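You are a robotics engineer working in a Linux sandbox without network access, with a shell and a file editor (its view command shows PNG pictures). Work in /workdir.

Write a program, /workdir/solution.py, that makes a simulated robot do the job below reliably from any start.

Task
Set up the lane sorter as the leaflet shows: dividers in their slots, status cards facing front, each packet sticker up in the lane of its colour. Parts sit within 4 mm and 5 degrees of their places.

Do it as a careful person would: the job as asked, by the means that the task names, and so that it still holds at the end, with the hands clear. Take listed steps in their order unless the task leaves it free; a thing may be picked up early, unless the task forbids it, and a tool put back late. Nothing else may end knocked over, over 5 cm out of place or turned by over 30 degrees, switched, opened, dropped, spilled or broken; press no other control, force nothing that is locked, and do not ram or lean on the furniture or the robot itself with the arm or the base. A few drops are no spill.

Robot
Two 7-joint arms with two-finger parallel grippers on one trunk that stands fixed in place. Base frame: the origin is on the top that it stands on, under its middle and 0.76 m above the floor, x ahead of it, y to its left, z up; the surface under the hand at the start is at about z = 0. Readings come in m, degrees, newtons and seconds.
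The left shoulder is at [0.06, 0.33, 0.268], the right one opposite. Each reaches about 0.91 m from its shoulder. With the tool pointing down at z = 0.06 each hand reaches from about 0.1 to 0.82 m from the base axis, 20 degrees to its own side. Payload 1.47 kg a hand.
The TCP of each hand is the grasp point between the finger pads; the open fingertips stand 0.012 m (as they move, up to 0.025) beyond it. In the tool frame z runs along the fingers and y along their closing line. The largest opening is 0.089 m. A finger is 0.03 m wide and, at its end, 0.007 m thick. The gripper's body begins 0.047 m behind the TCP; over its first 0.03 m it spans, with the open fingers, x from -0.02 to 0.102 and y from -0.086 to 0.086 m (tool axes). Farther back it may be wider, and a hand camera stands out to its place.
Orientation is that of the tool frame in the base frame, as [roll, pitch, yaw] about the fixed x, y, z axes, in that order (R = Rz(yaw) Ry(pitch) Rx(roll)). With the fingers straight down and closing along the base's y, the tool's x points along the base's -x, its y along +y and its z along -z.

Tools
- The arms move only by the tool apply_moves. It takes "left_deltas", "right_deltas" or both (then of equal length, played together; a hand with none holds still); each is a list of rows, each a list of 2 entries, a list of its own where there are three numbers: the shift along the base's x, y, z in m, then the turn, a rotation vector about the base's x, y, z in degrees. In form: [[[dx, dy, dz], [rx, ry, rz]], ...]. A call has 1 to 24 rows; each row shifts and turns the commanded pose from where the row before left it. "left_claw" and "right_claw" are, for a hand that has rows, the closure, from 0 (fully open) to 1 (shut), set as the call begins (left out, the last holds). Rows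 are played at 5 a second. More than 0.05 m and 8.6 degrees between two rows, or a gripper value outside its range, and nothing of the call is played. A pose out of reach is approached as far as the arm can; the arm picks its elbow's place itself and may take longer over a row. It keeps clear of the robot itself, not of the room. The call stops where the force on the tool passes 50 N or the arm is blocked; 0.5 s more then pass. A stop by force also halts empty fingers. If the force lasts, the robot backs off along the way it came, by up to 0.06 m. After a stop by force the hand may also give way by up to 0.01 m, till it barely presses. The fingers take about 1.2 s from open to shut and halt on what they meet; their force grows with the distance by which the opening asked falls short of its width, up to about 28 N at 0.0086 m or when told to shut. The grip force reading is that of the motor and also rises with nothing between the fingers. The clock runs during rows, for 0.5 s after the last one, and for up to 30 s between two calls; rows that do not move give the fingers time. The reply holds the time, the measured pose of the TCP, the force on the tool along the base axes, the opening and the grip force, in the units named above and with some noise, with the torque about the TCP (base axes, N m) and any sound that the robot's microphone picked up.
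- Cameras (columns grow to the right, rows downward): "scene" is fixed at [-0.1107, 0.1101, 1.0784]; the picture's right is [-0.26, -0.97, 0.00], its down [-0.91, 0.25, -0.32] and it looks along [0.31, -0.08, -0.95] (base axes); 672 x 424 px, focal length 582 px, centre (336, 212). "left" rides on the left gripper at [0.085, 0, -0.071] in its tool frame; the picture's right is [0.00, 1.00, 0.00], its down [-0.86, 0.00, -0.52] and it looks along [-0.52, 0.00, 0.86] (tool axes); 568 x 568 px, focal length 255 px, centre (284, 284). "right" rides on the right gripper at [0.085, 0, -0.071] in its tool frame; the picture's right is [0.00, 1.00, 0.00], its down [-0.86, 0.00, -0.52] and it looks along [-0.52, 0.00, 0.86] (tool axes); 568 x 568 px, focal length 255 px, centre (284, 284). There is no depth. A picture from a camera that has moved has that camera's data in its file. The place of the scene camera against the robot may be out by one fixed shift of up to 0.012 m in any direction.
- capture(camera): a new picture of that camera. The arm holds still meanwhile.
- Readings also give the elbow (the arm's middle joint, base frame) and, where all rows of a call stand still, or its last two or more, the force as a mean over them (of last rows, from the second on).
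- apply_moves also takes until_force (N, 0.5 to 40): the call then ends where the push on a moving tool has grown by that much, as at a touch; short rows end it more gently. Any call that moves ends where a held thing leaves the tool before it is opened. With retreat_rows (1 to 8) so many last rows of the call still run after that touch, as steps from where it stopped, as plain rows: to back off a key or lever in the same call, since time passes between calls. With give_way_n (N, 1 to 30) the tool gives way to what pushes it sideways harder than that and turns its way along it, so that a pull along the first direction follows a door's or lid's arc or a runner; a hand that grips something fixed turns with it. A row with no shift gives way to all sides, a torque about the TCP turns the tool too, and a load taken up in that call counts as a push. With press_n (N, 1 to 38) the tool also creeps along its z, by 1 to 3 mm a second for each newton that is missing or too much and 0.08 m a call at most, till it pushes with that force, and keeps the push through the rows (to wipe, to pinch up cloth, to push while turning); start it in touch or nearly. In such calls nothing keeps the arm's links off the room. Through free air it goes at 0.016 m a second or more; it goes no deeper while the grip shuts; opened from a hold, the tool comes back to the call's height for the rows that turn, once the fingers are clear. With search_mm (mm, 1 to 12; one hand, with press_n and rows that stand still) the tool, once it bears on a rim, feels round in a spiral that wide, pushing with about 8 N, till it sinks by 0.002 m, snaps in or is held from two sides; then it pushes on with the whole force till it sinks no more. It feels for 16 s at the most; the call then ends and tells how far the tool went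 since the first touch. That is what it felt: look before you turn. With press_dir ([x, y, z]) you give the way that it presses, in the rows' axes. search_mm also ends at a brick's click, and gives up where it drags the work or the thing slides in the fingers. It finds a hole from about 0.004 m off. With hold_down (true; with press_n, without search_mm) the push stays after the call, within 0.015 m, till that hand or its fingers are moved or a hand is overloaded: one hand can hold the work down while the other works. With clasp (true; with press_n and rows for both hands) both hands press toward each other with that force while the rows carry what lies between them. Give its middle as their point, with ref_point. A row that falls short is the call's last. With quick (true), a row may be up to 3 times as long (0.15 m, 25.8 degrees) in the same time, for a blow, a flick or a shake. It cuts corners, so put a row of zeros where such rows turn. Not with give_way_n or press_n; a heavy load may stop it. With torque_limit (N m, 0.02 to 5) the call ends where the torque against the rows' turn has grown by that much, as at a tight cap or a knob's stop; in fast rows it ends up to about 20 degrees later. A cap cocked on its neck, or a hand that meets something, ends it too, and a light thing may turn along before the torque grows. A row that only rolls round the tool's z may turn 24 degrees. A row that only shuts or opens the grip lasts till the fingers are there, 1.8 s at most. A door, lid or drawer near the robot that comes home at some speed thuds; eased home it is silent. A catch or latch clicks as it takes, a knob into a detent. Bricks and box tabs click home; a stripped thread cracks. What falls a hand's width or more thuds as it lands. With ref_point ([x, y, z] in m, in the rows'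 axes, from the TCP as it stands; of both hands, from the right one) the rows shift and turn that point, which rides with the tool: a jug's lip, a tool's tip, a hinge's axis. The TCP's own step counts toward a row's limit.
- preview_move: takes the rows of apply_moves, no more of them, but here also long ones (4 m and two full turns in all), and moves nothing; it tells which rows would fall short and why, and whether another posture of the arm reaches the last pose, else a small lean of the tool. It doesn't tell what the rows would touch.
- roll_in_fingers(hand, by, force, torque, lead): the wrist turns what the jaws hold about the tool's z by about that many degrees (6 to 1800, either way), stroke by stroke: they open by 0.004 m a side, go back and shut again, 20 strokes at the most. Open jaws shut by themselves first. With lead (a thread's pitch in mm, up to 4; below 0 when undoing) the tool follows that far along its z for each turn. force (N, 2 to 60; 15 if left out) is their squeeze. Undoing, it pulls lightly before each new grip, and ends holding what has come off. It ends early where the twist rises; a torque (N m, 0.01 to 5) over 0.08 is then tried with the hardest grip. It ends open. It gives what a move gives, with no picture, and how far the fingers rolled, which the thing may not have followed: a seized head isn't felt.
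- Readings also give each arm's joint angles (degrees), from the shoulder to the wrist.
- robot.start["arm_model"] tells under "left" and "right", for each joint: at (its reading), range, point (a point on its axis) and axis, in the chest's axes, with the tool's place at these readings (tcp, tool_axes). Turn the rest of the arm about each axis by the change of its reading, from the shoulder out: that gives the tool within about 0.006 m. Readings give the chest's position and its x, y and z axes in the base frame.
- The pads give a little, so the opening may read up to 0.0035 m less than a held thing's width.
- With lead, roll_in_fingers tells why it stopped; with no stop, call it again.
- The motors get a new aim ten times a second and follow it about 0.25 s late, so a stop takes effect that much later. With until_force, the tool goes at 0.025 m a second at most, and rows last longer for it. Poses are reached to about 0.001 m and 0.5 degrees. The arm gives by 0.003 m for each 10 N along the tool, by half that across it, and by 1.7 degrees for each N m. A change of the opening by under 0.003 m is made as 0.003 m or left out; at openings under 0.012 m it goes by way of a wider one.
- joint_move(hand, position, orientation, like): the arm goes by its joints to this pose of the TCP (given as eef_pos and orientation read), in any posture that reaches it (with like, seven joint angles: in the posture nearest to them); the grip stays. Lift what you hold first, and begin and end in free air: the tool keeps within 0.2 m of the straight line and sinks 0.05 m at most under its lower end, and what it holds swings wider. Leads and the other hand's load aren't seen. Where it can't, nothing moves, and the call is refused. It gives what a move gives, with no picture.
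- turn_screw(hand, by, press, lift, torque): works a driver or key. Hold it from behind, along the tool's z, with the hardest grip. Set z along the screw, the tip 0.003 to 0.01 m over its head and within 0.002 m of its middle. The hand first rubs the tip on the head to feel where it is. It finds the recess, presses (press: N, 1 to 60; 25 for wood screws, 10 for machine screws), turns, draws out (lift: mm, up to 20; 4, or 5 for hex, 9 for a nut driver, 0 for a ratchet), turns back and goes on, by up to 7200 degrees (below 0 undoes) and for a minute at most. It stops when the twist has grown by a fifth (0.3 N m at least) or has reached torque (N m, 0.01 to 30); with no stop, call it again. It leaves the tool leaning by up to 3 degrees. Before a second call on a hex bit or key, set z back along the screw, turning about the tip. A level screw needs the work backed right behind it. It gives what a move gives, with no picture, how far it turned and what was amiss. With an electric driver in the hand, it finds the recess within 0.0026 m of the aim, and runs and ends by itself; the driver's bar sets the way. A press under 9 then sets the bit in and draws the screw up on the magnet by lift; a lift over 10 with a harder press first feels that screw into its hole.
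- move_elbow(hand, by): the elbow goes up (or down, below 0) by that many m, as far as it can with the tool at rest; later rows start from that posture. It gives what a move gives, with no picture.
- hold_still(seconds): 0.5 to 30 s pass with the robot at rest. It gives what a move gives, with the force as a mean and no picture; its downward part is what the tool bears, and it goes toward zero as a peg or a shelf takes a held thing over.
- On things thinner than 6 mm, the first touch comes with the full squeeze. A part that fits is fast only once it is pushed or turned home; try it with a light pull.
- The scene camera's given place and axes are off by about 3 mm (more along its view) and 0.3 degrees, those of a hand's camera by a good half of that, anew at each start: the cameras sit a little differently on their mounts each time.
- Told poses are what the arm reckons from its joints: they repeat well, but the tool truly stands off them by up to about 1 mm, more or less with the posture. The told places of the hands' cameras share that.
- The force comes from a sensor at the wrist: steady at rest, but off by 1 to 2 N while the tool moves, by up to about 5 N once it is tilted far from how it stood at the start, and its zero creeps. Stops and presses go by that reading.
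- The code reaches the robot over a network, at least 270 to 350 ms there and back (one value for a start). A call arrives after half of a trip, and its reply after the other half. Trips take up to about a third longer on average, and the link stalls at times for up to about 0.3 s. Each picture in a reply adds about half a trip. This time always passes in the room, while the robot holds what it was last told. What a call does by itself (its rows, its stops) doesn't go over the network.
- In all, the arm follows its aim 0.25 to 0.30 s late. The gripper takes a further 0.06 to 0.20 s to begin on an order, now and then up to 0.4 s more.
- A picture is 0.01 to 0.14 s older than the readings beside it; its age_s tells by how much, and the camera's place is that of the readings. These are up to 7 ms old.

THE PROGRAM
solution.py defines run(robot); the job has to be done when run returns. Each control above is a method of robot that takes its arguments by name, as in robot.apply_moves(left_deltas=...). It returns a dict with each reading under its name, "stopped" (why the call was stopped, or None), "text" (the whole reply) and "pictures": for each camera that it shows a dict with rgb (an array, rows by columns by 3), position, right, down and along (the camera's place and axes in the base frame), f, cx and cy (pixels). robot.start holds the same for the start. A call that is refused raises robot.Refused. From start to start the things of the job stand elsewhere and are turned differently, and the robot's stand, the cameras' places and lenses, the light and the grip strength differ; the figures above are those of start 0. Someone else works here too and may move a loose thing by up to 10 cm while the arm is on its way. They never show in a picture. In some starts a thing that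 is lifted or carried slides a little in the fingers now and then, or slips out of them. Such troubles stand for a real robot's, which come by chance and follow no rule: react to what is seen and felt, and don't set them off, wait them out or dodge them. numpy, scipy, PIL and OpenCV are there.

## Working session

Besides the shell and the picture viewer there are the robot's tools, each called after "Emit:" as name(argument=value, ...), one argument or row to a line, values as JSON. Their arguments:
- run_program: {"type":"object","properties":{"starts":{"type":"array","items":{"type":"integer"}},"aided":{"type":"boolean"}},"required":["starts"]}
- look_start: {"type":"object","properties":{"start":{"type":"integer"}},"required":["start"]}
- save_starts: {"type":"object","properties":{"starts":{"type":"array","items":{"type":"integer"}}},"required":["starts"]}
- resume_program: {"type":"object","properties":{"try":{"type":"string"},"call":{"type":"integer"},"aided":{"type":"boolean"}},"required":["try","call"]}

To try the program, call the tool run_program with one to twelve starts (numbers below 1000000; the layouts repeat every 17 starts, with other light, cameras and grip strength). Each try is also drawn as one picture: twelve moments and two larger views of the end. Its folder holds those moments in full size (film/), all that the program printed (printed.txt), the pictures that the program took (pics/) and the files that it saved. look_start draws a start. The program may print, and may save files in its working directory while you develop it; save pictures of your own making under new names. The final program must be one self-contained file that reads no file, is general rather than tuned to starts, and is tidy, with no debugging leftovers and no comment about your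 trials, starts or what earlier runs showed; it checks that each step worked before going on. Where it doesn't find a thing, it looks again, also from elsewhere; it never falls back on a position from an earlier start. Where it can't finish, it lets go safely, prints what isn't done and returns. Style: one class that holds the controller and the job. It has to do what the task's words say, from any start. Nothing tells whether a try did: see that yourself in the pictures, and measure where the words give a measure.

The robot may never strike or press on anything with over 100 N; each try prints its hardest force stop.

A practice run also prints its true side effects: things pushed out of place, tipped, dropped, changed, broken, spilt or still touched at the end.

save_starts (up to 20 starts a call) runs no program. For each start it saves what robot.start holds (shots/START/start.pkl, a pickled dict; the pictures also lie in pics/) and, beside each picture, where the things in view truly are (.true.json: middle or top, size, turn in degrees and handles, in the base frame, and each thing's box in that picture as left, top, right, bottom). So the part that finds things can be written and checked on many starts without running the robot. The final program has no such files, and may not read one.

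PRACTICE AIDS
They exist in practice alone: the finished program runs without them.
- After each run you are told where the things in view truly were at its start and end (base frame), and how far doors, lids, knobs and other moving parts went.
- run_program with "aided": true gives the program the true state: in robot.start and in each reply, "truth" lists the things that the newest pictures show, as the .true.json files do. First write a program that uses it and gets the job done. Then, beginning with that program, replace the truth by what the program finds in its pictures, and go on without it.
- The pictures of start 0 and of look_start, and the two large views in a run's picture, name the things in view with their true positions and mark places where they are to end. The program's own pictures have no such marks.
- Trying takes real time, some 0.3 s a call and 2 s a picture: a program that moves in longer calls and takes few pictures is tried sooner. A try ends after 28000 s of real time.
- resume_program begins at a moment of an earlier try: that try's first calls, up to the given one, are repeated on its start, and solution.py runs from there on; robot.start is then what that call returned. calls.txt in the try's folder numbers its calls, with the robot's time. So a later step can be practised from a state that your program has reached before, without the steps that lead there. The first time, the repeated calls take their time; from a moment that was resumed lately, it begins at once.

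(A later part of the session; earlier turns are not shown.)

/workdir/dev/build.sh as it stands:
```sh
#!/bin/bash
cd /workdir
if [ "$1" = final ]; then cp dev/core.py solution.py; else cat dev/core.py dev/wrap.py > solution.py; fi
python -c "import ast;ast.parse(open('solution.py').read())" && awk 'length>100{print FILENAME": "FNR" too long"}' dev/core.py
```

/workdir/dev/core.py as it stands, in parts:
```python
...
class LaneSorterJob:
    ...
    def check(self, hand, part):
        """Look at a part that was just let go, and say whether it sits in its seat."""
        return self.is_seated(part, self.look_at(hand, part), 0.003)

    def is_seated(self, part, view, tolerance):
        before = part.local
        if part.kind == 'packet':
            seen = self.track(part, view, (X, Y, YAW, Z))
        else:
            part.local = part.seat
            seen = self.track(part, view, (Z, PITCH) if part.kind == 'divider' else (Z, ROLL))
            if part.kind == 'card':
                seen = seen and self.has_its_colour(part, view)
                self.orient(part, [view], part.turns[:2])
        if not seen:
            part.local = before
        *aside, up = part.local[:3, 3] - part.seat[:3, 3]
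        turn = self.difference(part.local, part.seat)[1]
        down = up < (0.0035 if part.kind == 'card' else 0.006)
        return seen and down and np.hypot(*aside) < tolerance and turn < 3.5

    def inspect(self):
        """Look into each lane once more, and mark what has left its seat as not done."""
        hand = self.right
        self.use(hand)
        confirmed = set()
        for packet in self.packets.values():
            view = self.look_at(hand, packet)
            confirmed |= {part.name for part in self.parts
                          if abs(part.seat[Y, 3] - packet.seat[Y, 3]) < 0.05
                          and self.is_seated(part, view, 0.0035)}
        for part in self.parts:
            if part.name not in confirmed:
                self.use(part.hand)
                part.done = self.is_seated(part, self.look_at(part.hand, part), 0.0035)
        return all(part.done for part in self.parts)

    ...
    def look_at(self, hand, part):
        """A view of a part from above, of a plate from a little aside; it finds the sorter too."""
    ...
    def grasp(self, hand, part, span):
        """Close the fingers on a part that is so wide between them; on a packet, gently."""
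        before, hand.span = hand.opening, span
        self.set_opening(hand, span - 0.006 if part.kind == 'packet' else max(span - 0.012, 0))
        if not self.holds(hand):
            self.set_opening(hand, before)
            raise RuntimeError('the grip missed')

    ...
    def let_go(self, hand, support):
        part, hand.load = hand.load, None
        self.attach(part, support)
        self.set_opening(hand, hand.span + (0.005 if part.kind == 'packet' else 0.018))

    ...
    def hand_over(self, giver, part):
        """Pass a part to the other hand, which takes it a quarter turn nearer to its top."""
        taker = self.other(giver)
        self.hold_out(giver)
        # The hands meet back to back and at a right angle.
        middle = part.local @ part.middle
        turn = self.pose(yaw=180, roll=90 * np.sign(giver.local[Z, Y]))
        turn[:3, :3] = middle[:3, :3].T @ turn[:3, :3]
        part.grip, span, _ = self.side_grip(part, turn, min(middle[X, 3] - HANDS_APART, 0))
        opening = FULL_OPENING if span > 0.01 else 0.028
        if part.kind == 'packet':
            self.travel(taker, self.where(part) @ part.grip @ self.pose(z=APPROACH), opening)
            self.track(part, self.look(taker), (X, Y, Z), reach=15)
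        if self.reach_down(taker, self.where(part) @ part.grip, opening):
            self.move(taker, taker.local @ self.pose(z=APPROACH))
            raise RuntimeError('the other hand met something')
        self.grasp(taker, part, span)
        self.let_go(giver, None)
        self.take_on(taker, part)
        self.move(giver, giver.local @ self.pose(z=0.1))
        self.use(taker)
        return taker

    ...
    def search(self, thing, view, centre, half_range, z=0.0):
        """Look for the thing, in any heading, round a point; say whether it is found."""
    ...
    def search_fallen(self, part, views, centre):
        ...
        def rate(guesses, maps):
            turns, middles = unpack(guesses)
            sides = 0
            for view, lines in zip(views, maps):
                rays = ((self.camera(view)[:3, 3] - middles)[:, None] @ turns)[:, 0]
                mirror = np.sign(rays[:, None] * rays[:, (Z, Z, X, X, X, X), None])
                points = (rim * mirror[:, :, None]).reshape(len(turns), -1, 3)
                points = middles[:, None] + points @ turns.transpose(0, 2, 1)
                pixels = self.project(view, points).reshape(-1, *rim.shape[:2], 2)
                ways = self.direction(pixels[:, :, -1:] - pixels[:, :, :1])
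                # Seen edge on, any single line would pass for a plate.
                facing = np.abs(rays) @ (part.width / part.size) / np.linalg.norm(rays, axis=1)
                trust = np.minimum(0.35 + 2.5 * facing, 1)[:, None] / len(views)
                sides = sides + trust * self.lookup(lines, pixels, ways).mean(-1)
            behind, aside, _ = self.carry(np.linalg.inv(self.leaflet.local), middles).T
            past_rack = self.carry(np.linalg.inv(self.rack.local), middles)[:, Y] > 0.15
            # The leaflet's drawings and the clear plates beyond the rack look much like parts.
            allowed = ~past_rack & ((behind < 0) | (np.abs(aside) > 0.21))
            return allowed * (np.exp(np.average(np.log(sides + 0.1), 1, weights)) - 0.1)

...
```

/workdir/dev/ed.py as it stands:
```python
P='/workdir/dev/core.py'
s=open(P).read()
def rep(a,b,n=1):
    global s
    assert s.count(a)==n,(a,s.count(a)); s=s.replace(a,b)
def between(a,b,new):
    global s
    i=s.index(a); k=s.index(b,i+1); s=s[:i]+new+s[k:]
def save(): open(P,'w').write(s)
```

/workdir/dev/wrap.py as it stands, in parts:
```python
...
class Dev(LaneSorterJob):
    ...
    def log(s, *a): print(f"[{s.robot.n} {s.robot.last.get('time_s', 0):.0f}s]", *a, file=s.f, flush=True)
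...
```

```bash
cd /workdir/dev && cat > /tmp/e2.py <<'EOF'
import sys; sys.path.insert(0,'/workdir/dev')
import ed; from ed import *
rep("""        self.grasp(taker, part, span)
        self.let_go(giver, None)
""","""        # It is no loss if the taker's fingers draw the part out of the giver's as they close.
        giver.load = None
        try:
            self.grasp(taker, part, span)
        finally:
            giver.load = part
        self.let_go(giver, None)
""")
rep("""            # The leaflet's drawings and the clear plates beyond the rack look much like parts.
            allowed = ~past_rack & ((behind < 0) | (np.abs(aside) > 0.21))
""","""            near = np.linalg.norm(middles[:, :2] - part.last_place, axis=1) < 0.28
            # The leaflet's drawings and the clear plates farther off look much like parts.
            allowed = near & ~past_rack & ((behind < 0) | (np.abs(aside) > 0.21))
""")
save()
EOF
python /tmp/e2.py && ./build.sh; cd /workdir; awk '/> install red card/,/> install red packet/' runs/054_start156/log.txt | grep -v "search" | cut -c1-200 | head -90
```

```text
[253 345s] > install red card
[253 345s]   > pick left red card
[257 352s]      go l [424. 342. 220. 270.   0.   0.] off [ 0.6 -0.9 -0.9] gap 19.9 F [-0.1 -0.1 -0.2] q [  7 -20  -8 138  -3  62  91] ez 0.56 [ 1 34]  
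[259 353s]      fit #46 red card 1.00 d [-1.5 -1.6  0.  -0.3  0.4  0. ] err [-0.9 -2.1 -0. ] -0.2
[263 356s]      go l [363. 340. 220. 270.   0.   0.] off [0.4 0.2 0. ] gap 23.3 F [ 0.1  0.  -0.1] q [  8 -34  -9 148  -5  65  92] ez 0.54 [-5 35]  
[264 358s]      go l [363. 340. 112. 270.   0.   0.] off [-0.3  0.3  0.4] gap 23.3 F [ 0.  -0.1 -0.1] q [  7 -22  -9 159  -6  43  92] ez 0.56 [ 0 34]  
[266 360s]      fit #47 red card 0.98 d [ 0.6  0.  -0.  -0.2 -0.2  0. ] err [-0.4 -2.1 -0. ] -0.3
[267 363s]      go l [364. 340.  72. 270.  -0.   0.] off [ 0.3  0.5 -0.3] gap 23.3 F [0.  0.1 0.1] q [  7 -15 -10 162  -5  33  92] ez 0.56 [ 3 34]  
[269 364s]      fit #48 red card 1.00 d [ 0.4 -0.   0.   0.1  0.   0. ] err [-0.  -2.1 -0. ] -0.3
[270 366s]      go l [364. 340.  72. 270.   0.   0.] off [-0.1 -0.1 -0.1] gap 1.9 F [-0.1  0.   0. ] q [  7 -15 -10 162  -5  33  91] ez 0.56 [ 3 34]  
[271 368s]      go l [364. 340. 107. 270.   0.   0.] off [ 0.   0.1 -0.4] gap 1.9 F [-0.1 -0.1 -0.5] q [  6 -21  -9 160  -5  41  92] ez 0.56 [ 0 34]  
[271 368s]   > place left red card
[273 370s]      go l [364. 340. 220. 270.   0.   0.] off [-0.7 -0.4  0.7] gap 1.9 F [-0.2  0.3 -0.3] q [  8 -33  -8 148  -5  65  93] ez 0.54 [-5 35]  
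[274 373s]      go l [371. -11. 220. 275.   0.   0.] off [ 0.9  0.4 -1. ] gap 1.9 F [-0.1  0.2 -0.3] q [ 21  -1  26 119   1  62 142] ez 0.56 [ 9 29]  
[276 374s]      fit #49 sorter base 1.00 d [-0.5  0.1  0.  -0.   0.   0. ] err [-0.9 -0.1 -0.5] -0.2
[278 376s]      go l [409. -65. 220. 275.   0.   0.] off [-0.9  0.1  0.2] gap 1.9 F [ 0.1  0.1 -0.6] q [ 24  12  27 105  -6  64 148] ez 0.55 [14 26]  
[279 378s]      go l [409. -65. 193. 275.   0.   0.] off [ 0.6  0.1 -0.4] gap 1.9 F [ 0.  -0.1 -0.3] q [ 24  14  26 107  -7  60 148] ez 0.54 [15 26]  
[280 381s]      go l [409. -65. 132. 275.   0.   0.] off [ 0.2 -0.5  5.7] gap 1.9 F [-0.1 -0.2  0.6] q [ 25  18  25 112 -10  52 150] ez 0.53 [17 25] stopped in row 13 (left hand): the force on the too
[282 383s]      fit #50 sorter base 0.97 d [ 0.8  0.   0.  -0.   0.   0. ] err [-0.1 -0.1 -0.5] -0.2
[283 385s]      go l [409. -65. 138. 275.  -0.   0.] off [0.  0.1 0. ] gap 19.9 F [ 0.   0.  -0.4] q [ 25  18  25 111 -10  53 150] ez 0.53 [17 25]  
[283 385s]   > check left red card
[285 386s]      go l [409. -65. 220. 274.   0.   0.] off [-0.4  0.   0.7] gap 19.9 F [ 0.3  0.  -0.4] q [ 25  12  26 104  -6  65 147] ez 0.54 [14 26]  
[286 388s]      go l [349. -70. 220. 275.  -0.   0.] off [ 0.4  0.1 -0.7] gap 19.9 F [ 0.   0.1 -0.3] q [ 27   6  28 112  -3  63 151] ez 0.55 [11 27]  
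[288 389s]      fit #51 sorter base 0.98 d [ 0.3 -0.2  0.  -0.   0.   0. ] err [-0.6 -0.2 -0.5] -0.2
[288 389s]     > is_seated red card 
[288 389s]        fit #51 red card 0.91 d [ 0.   0.   4.4  0.   0.  -0.9] err [-2.1 -0.7  4.4] -0.2
[288 389s]       < is_seated False
[288 389s]     < check False
[288 389s]   > pick left red card
[292 396s]      go l [349. -68. 220.  95.   1.   0.] off [ 0.3  0.7 -1. ] gap 19.9 F [ 0.   0.  -0.2] q [ 19   5  36 113  -3  62 -29] ez 0.56 [11 27]  
[294 398s]      fit #52 sorter base 0.79 d [0.2 0.  0.  0.1 0.  0. ] err [-0.4 -0.2 -0.5] -0.1
[294 398s]      fit #52 red card 1.00 d [-1.1 -1.3  0.  -0.7  1.   0. ] err [-2.3 -2.   4.3] -0.8
[298 401s]      go l [409. -65. 220.  94.   1.   0.] off [0.7 0.3 0.2] gap 22.8 F [-0.2  0.   0. ] q [ 18  13  33 105  -7  64 -32] ez 0.54 [15 26]  
[299 402s]      go l [409. -65. 182.  94.   1.   0.] off [-0.5 -0.5  0.6] gap 22.8 F [ 0.3 -0.1 -0.1] q [ 18  15  32 109  -8  58 -31] ez 0.54 [16 26]  
[301 403s]      fit #53 red card 1.00 d [ 0.8 -0.   0.   0.7  0.7  0. ] err [-1.2 -1.9  4.3] -0.2
[302 406s]      go l [411. -64. 142.  95.   1.  -0.] off [-0.2  0.9 -0.3] gap 22.8 F [-0.1  0.1  0. ] q [ 19  18  31 111 -11  53 -29] ez 0.53 [17 26]  
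[304 408s]      fit #54 red card 0.97 d [ 0.1 -0.   0.  -0.   0.1 -0. ] err [-1.1 -1.9  4.3] -0.2
[305 410s]      go l [411. -63. 142.  95.   1.   0.] off [-0.8 -0.2  0.1] gap 1.9 F [-2.7 -0.7  0.3] q [ 20  18  31 112 -12  52 -29] ez 0.53 [17 26]  
[306 412s]      go l [410. -64. 177.  95.   1.   0.] off [ 0.7 -0.3  0.7] gap 1.9 F [-0.1  0.1 -0.7] q [ 19  15  32 109  -9  58 -31] ez 0.54 [16 26]  
[306 412s]   > place left red card
[308 414s]      go l [411. -64. 220.  95.   1.   0.] off [-0.2  0.   0.2] gap 1.9 F [-0.2  0.2 -0.3] q [ 18  13  33 105  -7  64 -32] ez 0.54 [15 26]  
[309 415s]      go l [371.  -9. 220.  95.   0.   0.] off [ 0.   0.5 -0.5] gap 1.9 F [ 0.2 -0.2 -0.3] q [ 15  -2  32 120   1  61 -39] ez 0.56 [ 8 29]  
[311 416s]      fit #55 sorter base 0.99 d [-0.2  0.2  0.  -0.   0.   0. ] err [-0.6 -0.  -0.5] -0.1
[313 418s]      go l [409. -62. 220.  95.   0.   0.] off [-0.2 -0.5 -0.4] gap 1.9 F [-0.5 -0.3 -0.2] q [ 18  13  33 104  -8  65 -31] ez 0.54 [15 26]  
[314 420s]      go l [409. -62. 193.  95.   0.   0.] off [0.1 0.2 0.4] gap 1.9 F [ 0.   0.  -0.2] q [ 18  14  33 108  -9  60 -31] ez 0.54 [15 26]  
[315 423s]      go l [409. -62. 132.  95.   0.   0.] off [-0.2 -1.2 11.8] gap 1.9 F [ 0.1 -3.3 -0.8] q [ 17  18  34 112 -13  53 -28] ez 0.53 [17 26] stopped in row 13 (left hand): the force on the too
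[317 424s]      fit #56 sorter base 1.00 d [ 0.1 -0.1  0.  -0.   0.   0. ] err [-0.5 -0.1 -0.5] -0.2
[318 426s]      go l [409. -63. 144.  95.   1.  -0.] off [0.3 1.2 0.7] gap 19.9 F [-0.1 -0.1 -0.2] q [ 17  18  34 112 -13  54 -28] ez 0.53 [17 26]  
[318 426s]   > check left red card
[320 428s]      go l [409. -62. 220.  95.   0.  -0.] off [0.4 0.  0.4] gap 19.9 F [ 0.   0.2 -0.5] q [ 16  13  36 105  -8  64 -31] ez 0.54 [15 27]  
[321 429s]      go l [349. -70. 220.  95.   1.   0.] off [-0.1  0.2 -1. ] gap 19.9 F [ 0.   0.  -0.2] q [ 17   6  38 113  -4  62 -28] ez 0.56 [11 27]  
[323 430s]      fit #57 sorter base 0.79 d [-0. -0.  0.  0.  0.  0.] err [-0.6 -0.1 -0.5] -0.1
[323 430s]     > is_seated red card 
[323 430s]        fit #57 red card 0.96 d [0.  0.  4.2 0.  0.  0.3] err [-1.8  0.   4.2] -0.1
[323 430s]       < is_seated False
[323 430s]     < check False
[323 430s]   > pick left red card
[327 433s]      go l [349. -69. 220.  95.  -0.   0.] off [-0.1 -0.3  0.4] gap 19.9 F [-0.3  0.1 -0.1] q [ 17   6  38 112  -5  63 -27] ez 0.56 [12 27]  
[329 434s]      fit #58 sorter base 0.77 d [-0.1 -0.3  0.  -0.   0.   0. ] err [-0.7 -0.4 -0.5] -0.2
[329 434s]      fit #58 red card 1.00 d [ 0.3 -0.1  0.  -0.3 -0.2 -0. ] err [-1.7 -0.4  4.2] -0.5
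[333 438s]      go l [409. -65. 220.  95.  -0.   0.] off [-0.3  0.3 -0.1] gap 22.8 F [-0.5  0.5 -0.2] q [ 16  14  36 104  -9  65 -31] ez 0.54 [15 26]  
[334 439s]      go l [409. -65. 182.  95.  -0.   0.] off [-0.4  0.1 -0.5] gap 22.8 F [-0.2  0.2  0. ] q [ 17  16  35 108 -11  60 -29] ez 0.54 [16 26]  
[336 440s]      fit #59 red card 0.78 d [-0.3  0.   0.   0.2  2.   0. ] err [-1.1 -0.4  4.2] -0.3
[337 443s]      go l [411. -65. 142.  95.  -0.   0.] off [0.5 0.  0.1] gap 22.8 F [-0.2  0.2  0.1] q [ 18  19  34 110 -14  54 -28] ez 0.53 [18 26]  
[339 445s]      fit #60 red card 0.97 d [ 0.1  0.   0.   0.  -0.1 -0. ] err [-1.  -0.4  4.2] -0.3
[340 447s]      go l [412. -65. 142.  94.  -0.  -0.] off [-1.  -0.6 -0.2] gap 1.9 F [-3.5  0.8  1.5] q [ 18  20  34 110 -13  55 -28] ez 0.53 [18 26]  
[341 448s]      go l [410. -65. 177.  95.  -0.  -0.] off [1.5 0.9 0.6] gap 1.9 F [-0.4 -0.1 -0.4] q [ 17  16  34 108 -11  59 -29] ez 0.54 [17 26]  
[341 448s]   > place left red card
[343 450s]      go l [412. -64. 220.  95.  -0.  -0.] off [-0.7 -0.3 -1.1] gap 1.9 F [ 0.1  0.1 -0.4] q [ 16  14  35 104  -9  65 -30] ez 0.54 [15 26]  
[344 451s]      go l [370. -10. 220.  95.   0.   0.] off [0.3 0.2 0.3] gap 1.9 F [ 0.  -0.4 -0.4] q [ 12  -2  35 120   1  62 -38] ez 0.56 [ 8 29]  
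[346 453s]      fit #61 sorter base 1.00 d [-0.2  0.1  0.   0.   0.   0. ] err [-0.8 -0.2 -0.5] -0.1
[348 455s]      go l [409. -64. 220.  95.   0.   0.] off [ 0.4  0.6 -0.1] gap 1.9 F [ 0.  -0.2  0.1] q [ 16  13  36 105  -8  64 -31] ez 0.54 [15 27]  
[349 456s]      go l [409. -64. 193.  95.   0.   0.] off [ 0.4 -0.7  0.1] gap 1.9 F [-0.2  0.  -0.1] q [ 16  15  35 107 -10  61 -30] ez 0.54 [16 26]  
[350 460s]      go l [409. -64. 132.  95.   0.   0.] off [-0.  -0.5 10.2] gap 1.9 F [ 0.4 -3.2  0.2] q [ 17  19  34 111 -13  53 -28] ez 0.53 [18 26] stopped in row 13 (left hand): the force on the too
[352 461s]      fit #62 sorter base 0.98 d [ 0.3  0.1  0.  -0.   0.   0. ] err [-0.6 -0.2 -0.5] -0.2
[353 463s]      go l [409. -64. 142.  95.   0.  -0.] off [ 0.   1.  -0.2] gap 19.9 F [-0.3  0.   0. ] q [ 17  19  34 111 -12  54 -28] ez 0.53 [18 26]  
[353 463s]   > check left red card
[355 465s]      go l [409. -63. 220.  95.   0.   0.] off [0.2 0.6 0.3] gap 19.9 F [0.1 0.  0. ] q [ 16  13  35 105  -8  64 -31] ez 0.54 [15 27]  
[356 466s]      go l [349. -70. 220.  95.   0.   0.] off [ 0.2  0.5 -0.5] gap 19.9 F [-0.2  0.3  0. ] q [ 18   6  38 113  -4  63 -28] ez 0.56 [11 27]  
[358 467s]      fit #63 sorter base 0.75 d [ 0.3 -0.1  0.  -0.   0.   0. ] err [-0.5 -0.4 -0.5] -0.2
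[358 467s]     > is_seated red card 
[358 467s]        fit #63 red card 1.00 d [ 0.  -0.  -0.6  0.   0.  -1.7] err [-0.9 -0.4 -0.7] -0.2
[358 467s]       < is_seated True
[358 467s]     < check True
[358 467s] > install red packet
```

```bash
cd /workdir; awk '/> install green card/,/> install red card/' runs/054_start167/log.txt | grep -v "search" | cut -c1-200 | head -70
```

```text
[224 332s] > install green card
[224 332s]   > pick left green card
[228 335s]      go l [260. -97. 220. 104.  -0.  -0.] off [ 0.  -0.2  0.5] gap 20.1 F [ 0.1 -0.2  0. ] q [ 62   1   3 117   0  62 -11] ez 0.56 [ 8 27]  
[229 340s]      go l [274. 242. 220. 270.   0.   0.] off [ 1.1 -1.  -0.2] gap 20.1 F [ 0.4 -0.4 -0.3] q [ 21 -51   2 158   1  73 111] ez 0.49 [-12  39]  
[231 342s]      fit #40 green card 1.00 d [-0.5 -0.7  0.   0.  -0.   0. ] err [-0.8 -1.2  0. ] -0.4
[235 346s]      go l [213. 242. 220. 270.   0.   0.] off [0.4 0.2 0. ] gap 22.9 F [ 0.3 -0.2 -0.1] q [ 24 -67   4 164   4  83 115] ez 0.43 [-16  42]  
[236 348s]      go l [213. 242. 112. 270.   0.   0.] off [-0.9  0.5 -0.1] gap 22.9 F [ 0.4 -0.4  0.1] q [ 26 -64   6 181   6  64 115] ez 0.44 [-16  42]  
[238 349s]      fit #41 green card 0.86 d [ 0.2 -0.  -0.  -0.9  0.5 -0. ] err [-0.4 -1.2 -0. ] -1.3
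[239 353s]      go l [214. 242.  72. 269.  -0.   0.] off [ 0.5  0.4 -0.6] gap 22.9 F [ 0.2 -0.2  0.2] q [ 64 -71 -55 181 -55  71 154] ez 0.39 [-1 58]  
[241 354s]      fit #42 green card 0.58 d [ 0.5 -0.   0.   1.  -0.2  0. ] err [-0.  -1.2 -0. ] -0.3
[242 356s]      go l [214. 242.  72. 269.   0.  -0.] off [ 0.1  0.  -0.1] gap 1.9 F [ 0.6 -0.6  0.1] q [ 64 -71 -55 181 -55  70 154] ez 0.39 [-1 58]  
[243 358s]      go l [214. 242. 106. 269.   0.   0.] off [-0.2 -0.1  0.2] gap 1.9 F [ 0.6  0.  -0.1] q [ 66 -77 -47 178 -46  79 153] ez 0.37 [-1 60]  
[243 358s]   > place left green card
[245 360s]      go l [214. 242. 220. 269.   0.  -0.] off [-0.4  0.4 -0.1] gap 1.9 F [ 0.8 -0.6  0. ] q [ 76 -78 -30 162 -29  95 155] ez 0.37 [ 1 60]  
[246 361s]      go l [260. 242. 220. 269.   0.  -0.] off [ 1.3 -0.3 -0.7] gap 1.9 F [ 0.  -0.5 -0.2] q [ 77 -71 -38 157 -35  90 152] ez 0.40 [ 3 59]  
[247 366s]      go l [260. -28. 220. 104.   0.   0.] off [-1.6  0.6 -0.4] gap 1.9 F [ 0.3 -0.1 -0.7] q [154 -62 -68 125 -55  90  29] ez 0.42 [30 39]  
[248 368s]      go l [205. -28. 220. 104.   0.   0.] off [-0.5 -0.1  0.6] gap 1.9 F [ 0.8 -0.2  0. ] q [156 -61 -65 130 -52  88  36] ez 0.43 [30 38]  
[250 370s]      fit #43 sorter base 1.00 d [-0.7  0.4  0.   0.1  0.   0. ] err [-0.9  0.8 -0.5] 0.1
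[252 372s]      go l [168. -18. 220. 104.   0.   0.] off [0.4 0.7 0.3] gap 1.9 F [ 0.5  0.  -0.2] q [156 -61 -62 134 -50  87  40] ez 0.43 [30 38]  
[253 373s]      go l [168. -18. 193. 104.   0.   0.] off [-0.2 -0.6 -0.7] gap 1.9 F [0.6 0.2 0.1] q [156 -61 -66 137 -53  84  41] ez 0.43 [30 38]  
[254 376s]      go l [168. -18. 132. 104.   0.   0.] off [-0.2 -1.1 32.2] gap 1.9 F [ 0.2 -0.1 -0.2] q [156 -61 -70 139 -57  80  42] ez 0.42 [30 38] stopped in row 8 (left hand): the force on the tool
[256 378s]      go l [168. -19. 220. 104.   0.   0.] off [-0.2  0.7  0.3] gap 1.9 F [ 0.3 -0.4 -0.1] q [156 -60 -62 134 -50  87  40] ez 0.43 [30 38]  
[257 379s]      go l [206. -28. 220. 104.   0.   0.] off [ 0.5 -0.4  0.2] gap 1.9 F [ 0.6 -0.2  0.1] q [156 -60 -66 129 -52  88  36] ez 0.43 [30 38]  
[259 380s]      fit #44 sorter base 1.00 d [ 0.1  0.1  0.  -0.   0.   0. ] err [-0.8  0.9 -0.5] 0.1
[261 383s]      go l [167. -16. 220. 104.   0.   0.] off [ 0.3 -0.2 -0.5] gap 1.9 F [ 0.8 -0.1 -0.3] q [156 -60 -62 134 -50  87  40] ez 0.43 [29 38]  
[262 384s]      go l [167. -16. 193. 104.   0.   0.] off [-0.6 -0.3  0.1] gap 1.9 F [ 0.2  0.  -0.2] q [156 -61 -66 137 -53  84  41] ez 0.43 [30 38]  
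[263 387s]      go l [167. -16. 132. 104.   0.   0.] off [-0.7 -0.5 29.5] gap 1.9 F [ 0.7 -0.8 -0.1] q [156 -61 -70 140 -57  80  42] ez 0.43 [30 38] stopped in row 9 (left hand): the force on the tool
[265 388s]      go l [167. -17. 220. 104.   0.   0.] off [0.3 0.4 0.2] gap 1.9 F [0.4 0.2 0.1] q [156 -60 -62 134 -50  87  40] ez 0.44 [29 38]  
[266 390s]      go l [205. -28. 220. 104.   0.   0.] off [-0.4  0.3 -0.2] gap 1.9 F [0.2 0.  0.1] q [156 -60 -65 130 -52  88  35] ez 0.43 [30 38]  
[268 391s]      fit #45 sorter base 1.00 d [ 0.1 -0.3  0.   0.   0.   0. ] err [-0.6  0.7 -0.5] 0.1
[270 393s]      go l [168. -19. 220. 104.   0.   0.] off [0.1 0.1 0. ] gap 1.9 F [0.8 0.4 0.1] q [156 -60 -62 134 -50  87  40] ez 0.44 [29 38]  
[271 395s]      go l [168. -19. 193. 104.   0.   0.] off [ 0.   0.4 -0.5] gap 1.9 F [0.4 0.2 0. ] q [156 -60 -66 136 -53  84  41] ez 0.43 [30 38]  
[272 397s]      go l [168. -19. 132. 104.   0.   0.] off [-0.2  0.2 31.9] gap 1.9 F [0.6 0.2 0. ] q [156 -60 -70 139 -56  80  42] ez 0.43 [30 38] stopped in row 8 (left hand): the force on the tool ch
[274 399s]      go l [168. -19. 220. 104.  -0.   0.] off [ 0.1 -0.4  0.7] gap 1.9 F [ 0.1  0.1 -0.3] q [156 -59 -62 133 -50  87  40] ez 0.44 [29 38]  
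[275 400s]      go l [205. -28. 220. 104.   0.   0.] off [0.1 0.1 0. ] gap 1.9 F [0.2 0.1 0.2] q [155 -60 -65 130 -52  87  35] ez 0.43 [30 38]  
[277 402s]      fit #46 sorter base 1.00 d [ 0.   0.1  0.  -0.   0.   0. ] err [-0.6  0.7 -0.5] 0.1
[279 404s]      go l [167. -18. 220. 104.   0.   0.] off [ 0.7 -0.4 -0.6] gap 1.9 F [ 0.8 -0.2 -0.2] q [156 -59 -62 134 -50  87  40] ez 0.44 [29 38]  
[280 405s]      go l [167. -18. 193. 104.   0.   0.] off [-0.3 -0.   0.2] gap 1.9 F [ 0.5  0.3 -0.1] q [156 -60 -66 137 -53  84  41] ez 0.43 [30 38]  
[281 409s]      go l [167. -18. 132. 104.   0.   0.] off [0.2 0.5 6.1] gap 1.9 F [2.2 0.6 1.2] q [156 -60 -74 141 -59  76  42] ez 0.43 [30 38] stopped in row 13 (left hand): the force on the tool chan
[282 411s]      go l [167. -17. 138. 104.  -0.   0.] off [-0.9 -0.2  0. ] gap 20.1 F [ 0.4 -0.2  0.1] q [156 -60 -74 141 -59  76  42] ez 0.43 [30 38]  
[282 411s]   > check left green card
[284 413s]      go l [166. -18. 220. 104.  -0.   0.] off [0.  0.1 0.3] gap 20.1 F [ 0.2 -0.1 -0.3] q [155 -59 -62 134 -49  86  40] ez 0.44 [29 38]  
[285 414s]      go l [225.  -3. 220. 104.  -0.   0.] off [ 0.5  0.2 -0.7] gap 20.1 F [ 0.5 -0.3 -0.1] q [150 -62 -64 132 -52  89  32] ez 0.42 [29 41]  
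[287 415s]      fit #47 sorter base 0.96 d [ 0.2  0.   0.  -0.   0.   0. ] err [-0.4  0.8 -0.5] 0.1
[287 415s]     > is_seated green card 
[287 415s]        fit #47 green card 1.00 d [0.  0.  2.4 0.  0.  0.4] err [-1.5  0.2  2.4] 0.1
[287 415s]       < is_seated True
[287 415s]     < check True
[287 415s] > install red card
```

```bash
cd /workdir; cat > /tmp/st.py <<'EOF'
import glob,re,numpy as np,collections
D=collections.defaultdict(list)
for r in sorted(glob.glob('runs/054*')+glob.glob('runs/044*')):
    L=open(r+'/log.txt').read().split('\n'); ctx='check'
    for i,l in enumerate(L):
        if '> inspect' in l: ctx='inspect'
        if '> install' in l: ctx='check'
        if '> is_seated' in l:
            m=re.search(r'fit #(\d+) (.*?) (\d\.\d\d) d \[(.*?)\] err \[(.*?)\]',L[i+1])
            if not m: continue
            k='divider' if 'divider' in m[2] else m[2].split()[-1]
            d=[float(x) for x in m[4].split()]; e=[float(x) for x in m[5].split()]
            ok='True' in L[i+2]
            if np.hypot(e[0],e[1])<4:
                D[ctx,k].append((e[2],float(m[3]),ok))
                if not ok: print(r,ctx,L[i+1][:150])
for k,v in D.items():
    v=np.array(v); print(k,len(v),'z err pct',np.percentile(v[:,0],[0,5,50,95,100]).round(1),'fails',(v[:,2]==0).sum())
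EOF
python /tmp/st.py
```

```text
runs/044_start107 check [250 332s]        fit #45 green card 0.86 d [ 0.  -0.   4.4  0.   0.   0.6] err [-0.3  0.1  4.4] 0.3
runs/054_start146 check [118 199s]        fit #18 divider 1 0.41 d [-0.   0.  -3.2  0.  -0.6  0. ] err [-1.1 -1.1 -3.2] 0.4
runs/054_start156 check [288 389s]        fit #51 red card 0.91 d [ 0.   0.   4.4  0.   0.  -0.9] err [-2.1 -0.7  4.4] -0.2
runs/054_start156 check [323 430s]        fit #57 red card 0.96 d [0.  0.  4.2 0.  0.  0.3] err [-1.8  0.   4.2] -0.1
runs/054_start27 check [351 486s]        fit #50 green card 1.00 d [0.  0.  3.6 0.  0.  0.6] err [-0.7  0.6  3.6] -0.1
('check', 'divider') 71 z err pct [-4.5 -3.3 -0.5  1.8  2.7] fails 1
('check', 'card') 96 z err pct [-1.5 -1.2  0.5  2.4  4.4] fails 4
('check', 'packet') 92 z err pct [-1.7 -1.1 -0.1  0.8  1.3] fails 0
('inspect', 'divider') 138 z err pct [-4.7 -2.8 -0.7  1.   2.3] fails 0
('inspect', 'card') 92 z err pct [-2.  -1.1  0.3  1.   1.9] fails 0
('inspect', 'packet') 92 z err pct [-1.3 -1.  -0.2  0.7  1.3] fails 0
```

```bash
cd /workdir/dev && cat > /tmp/e3.py <<'EOF'
import sys; sys.path.insert(0,'/workdir/dev')
import ed; from ed import *
rep("""        return self.is_seated(part, self.look_at(hand, part), 0.003)

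    def is_seated(self, part, view, tolerance):
""","""        # This steep view tells heights only roughly; the last inspection is stricter on them.
        return self.is_seated(part, self.look_at(hand, part), 0.003, 0.0065)

    def is_seated(self, part, view, most_aside=0.0035, most_up=0.0035):
""")
rep("""        down = up < (0.0035 if part.kind == 'card' else 0.006)
        return seen and down and np.hypot(*aside) < tolerance and turn < 3.5
""","""        return seen and up < most_up and np.hypot(*aside) < most_aside and turn < 3.5
""")
rep("self.is_seated(part, view, 0.0035)}","self.is_seated(part, view)}")
rep("self.look_at(part.hand, part), 0.0035)","self.look_at(part.hand, part))")
save()
EOF
python /tmp/e3.py && ./build.sh
```

```text
(no output)
```

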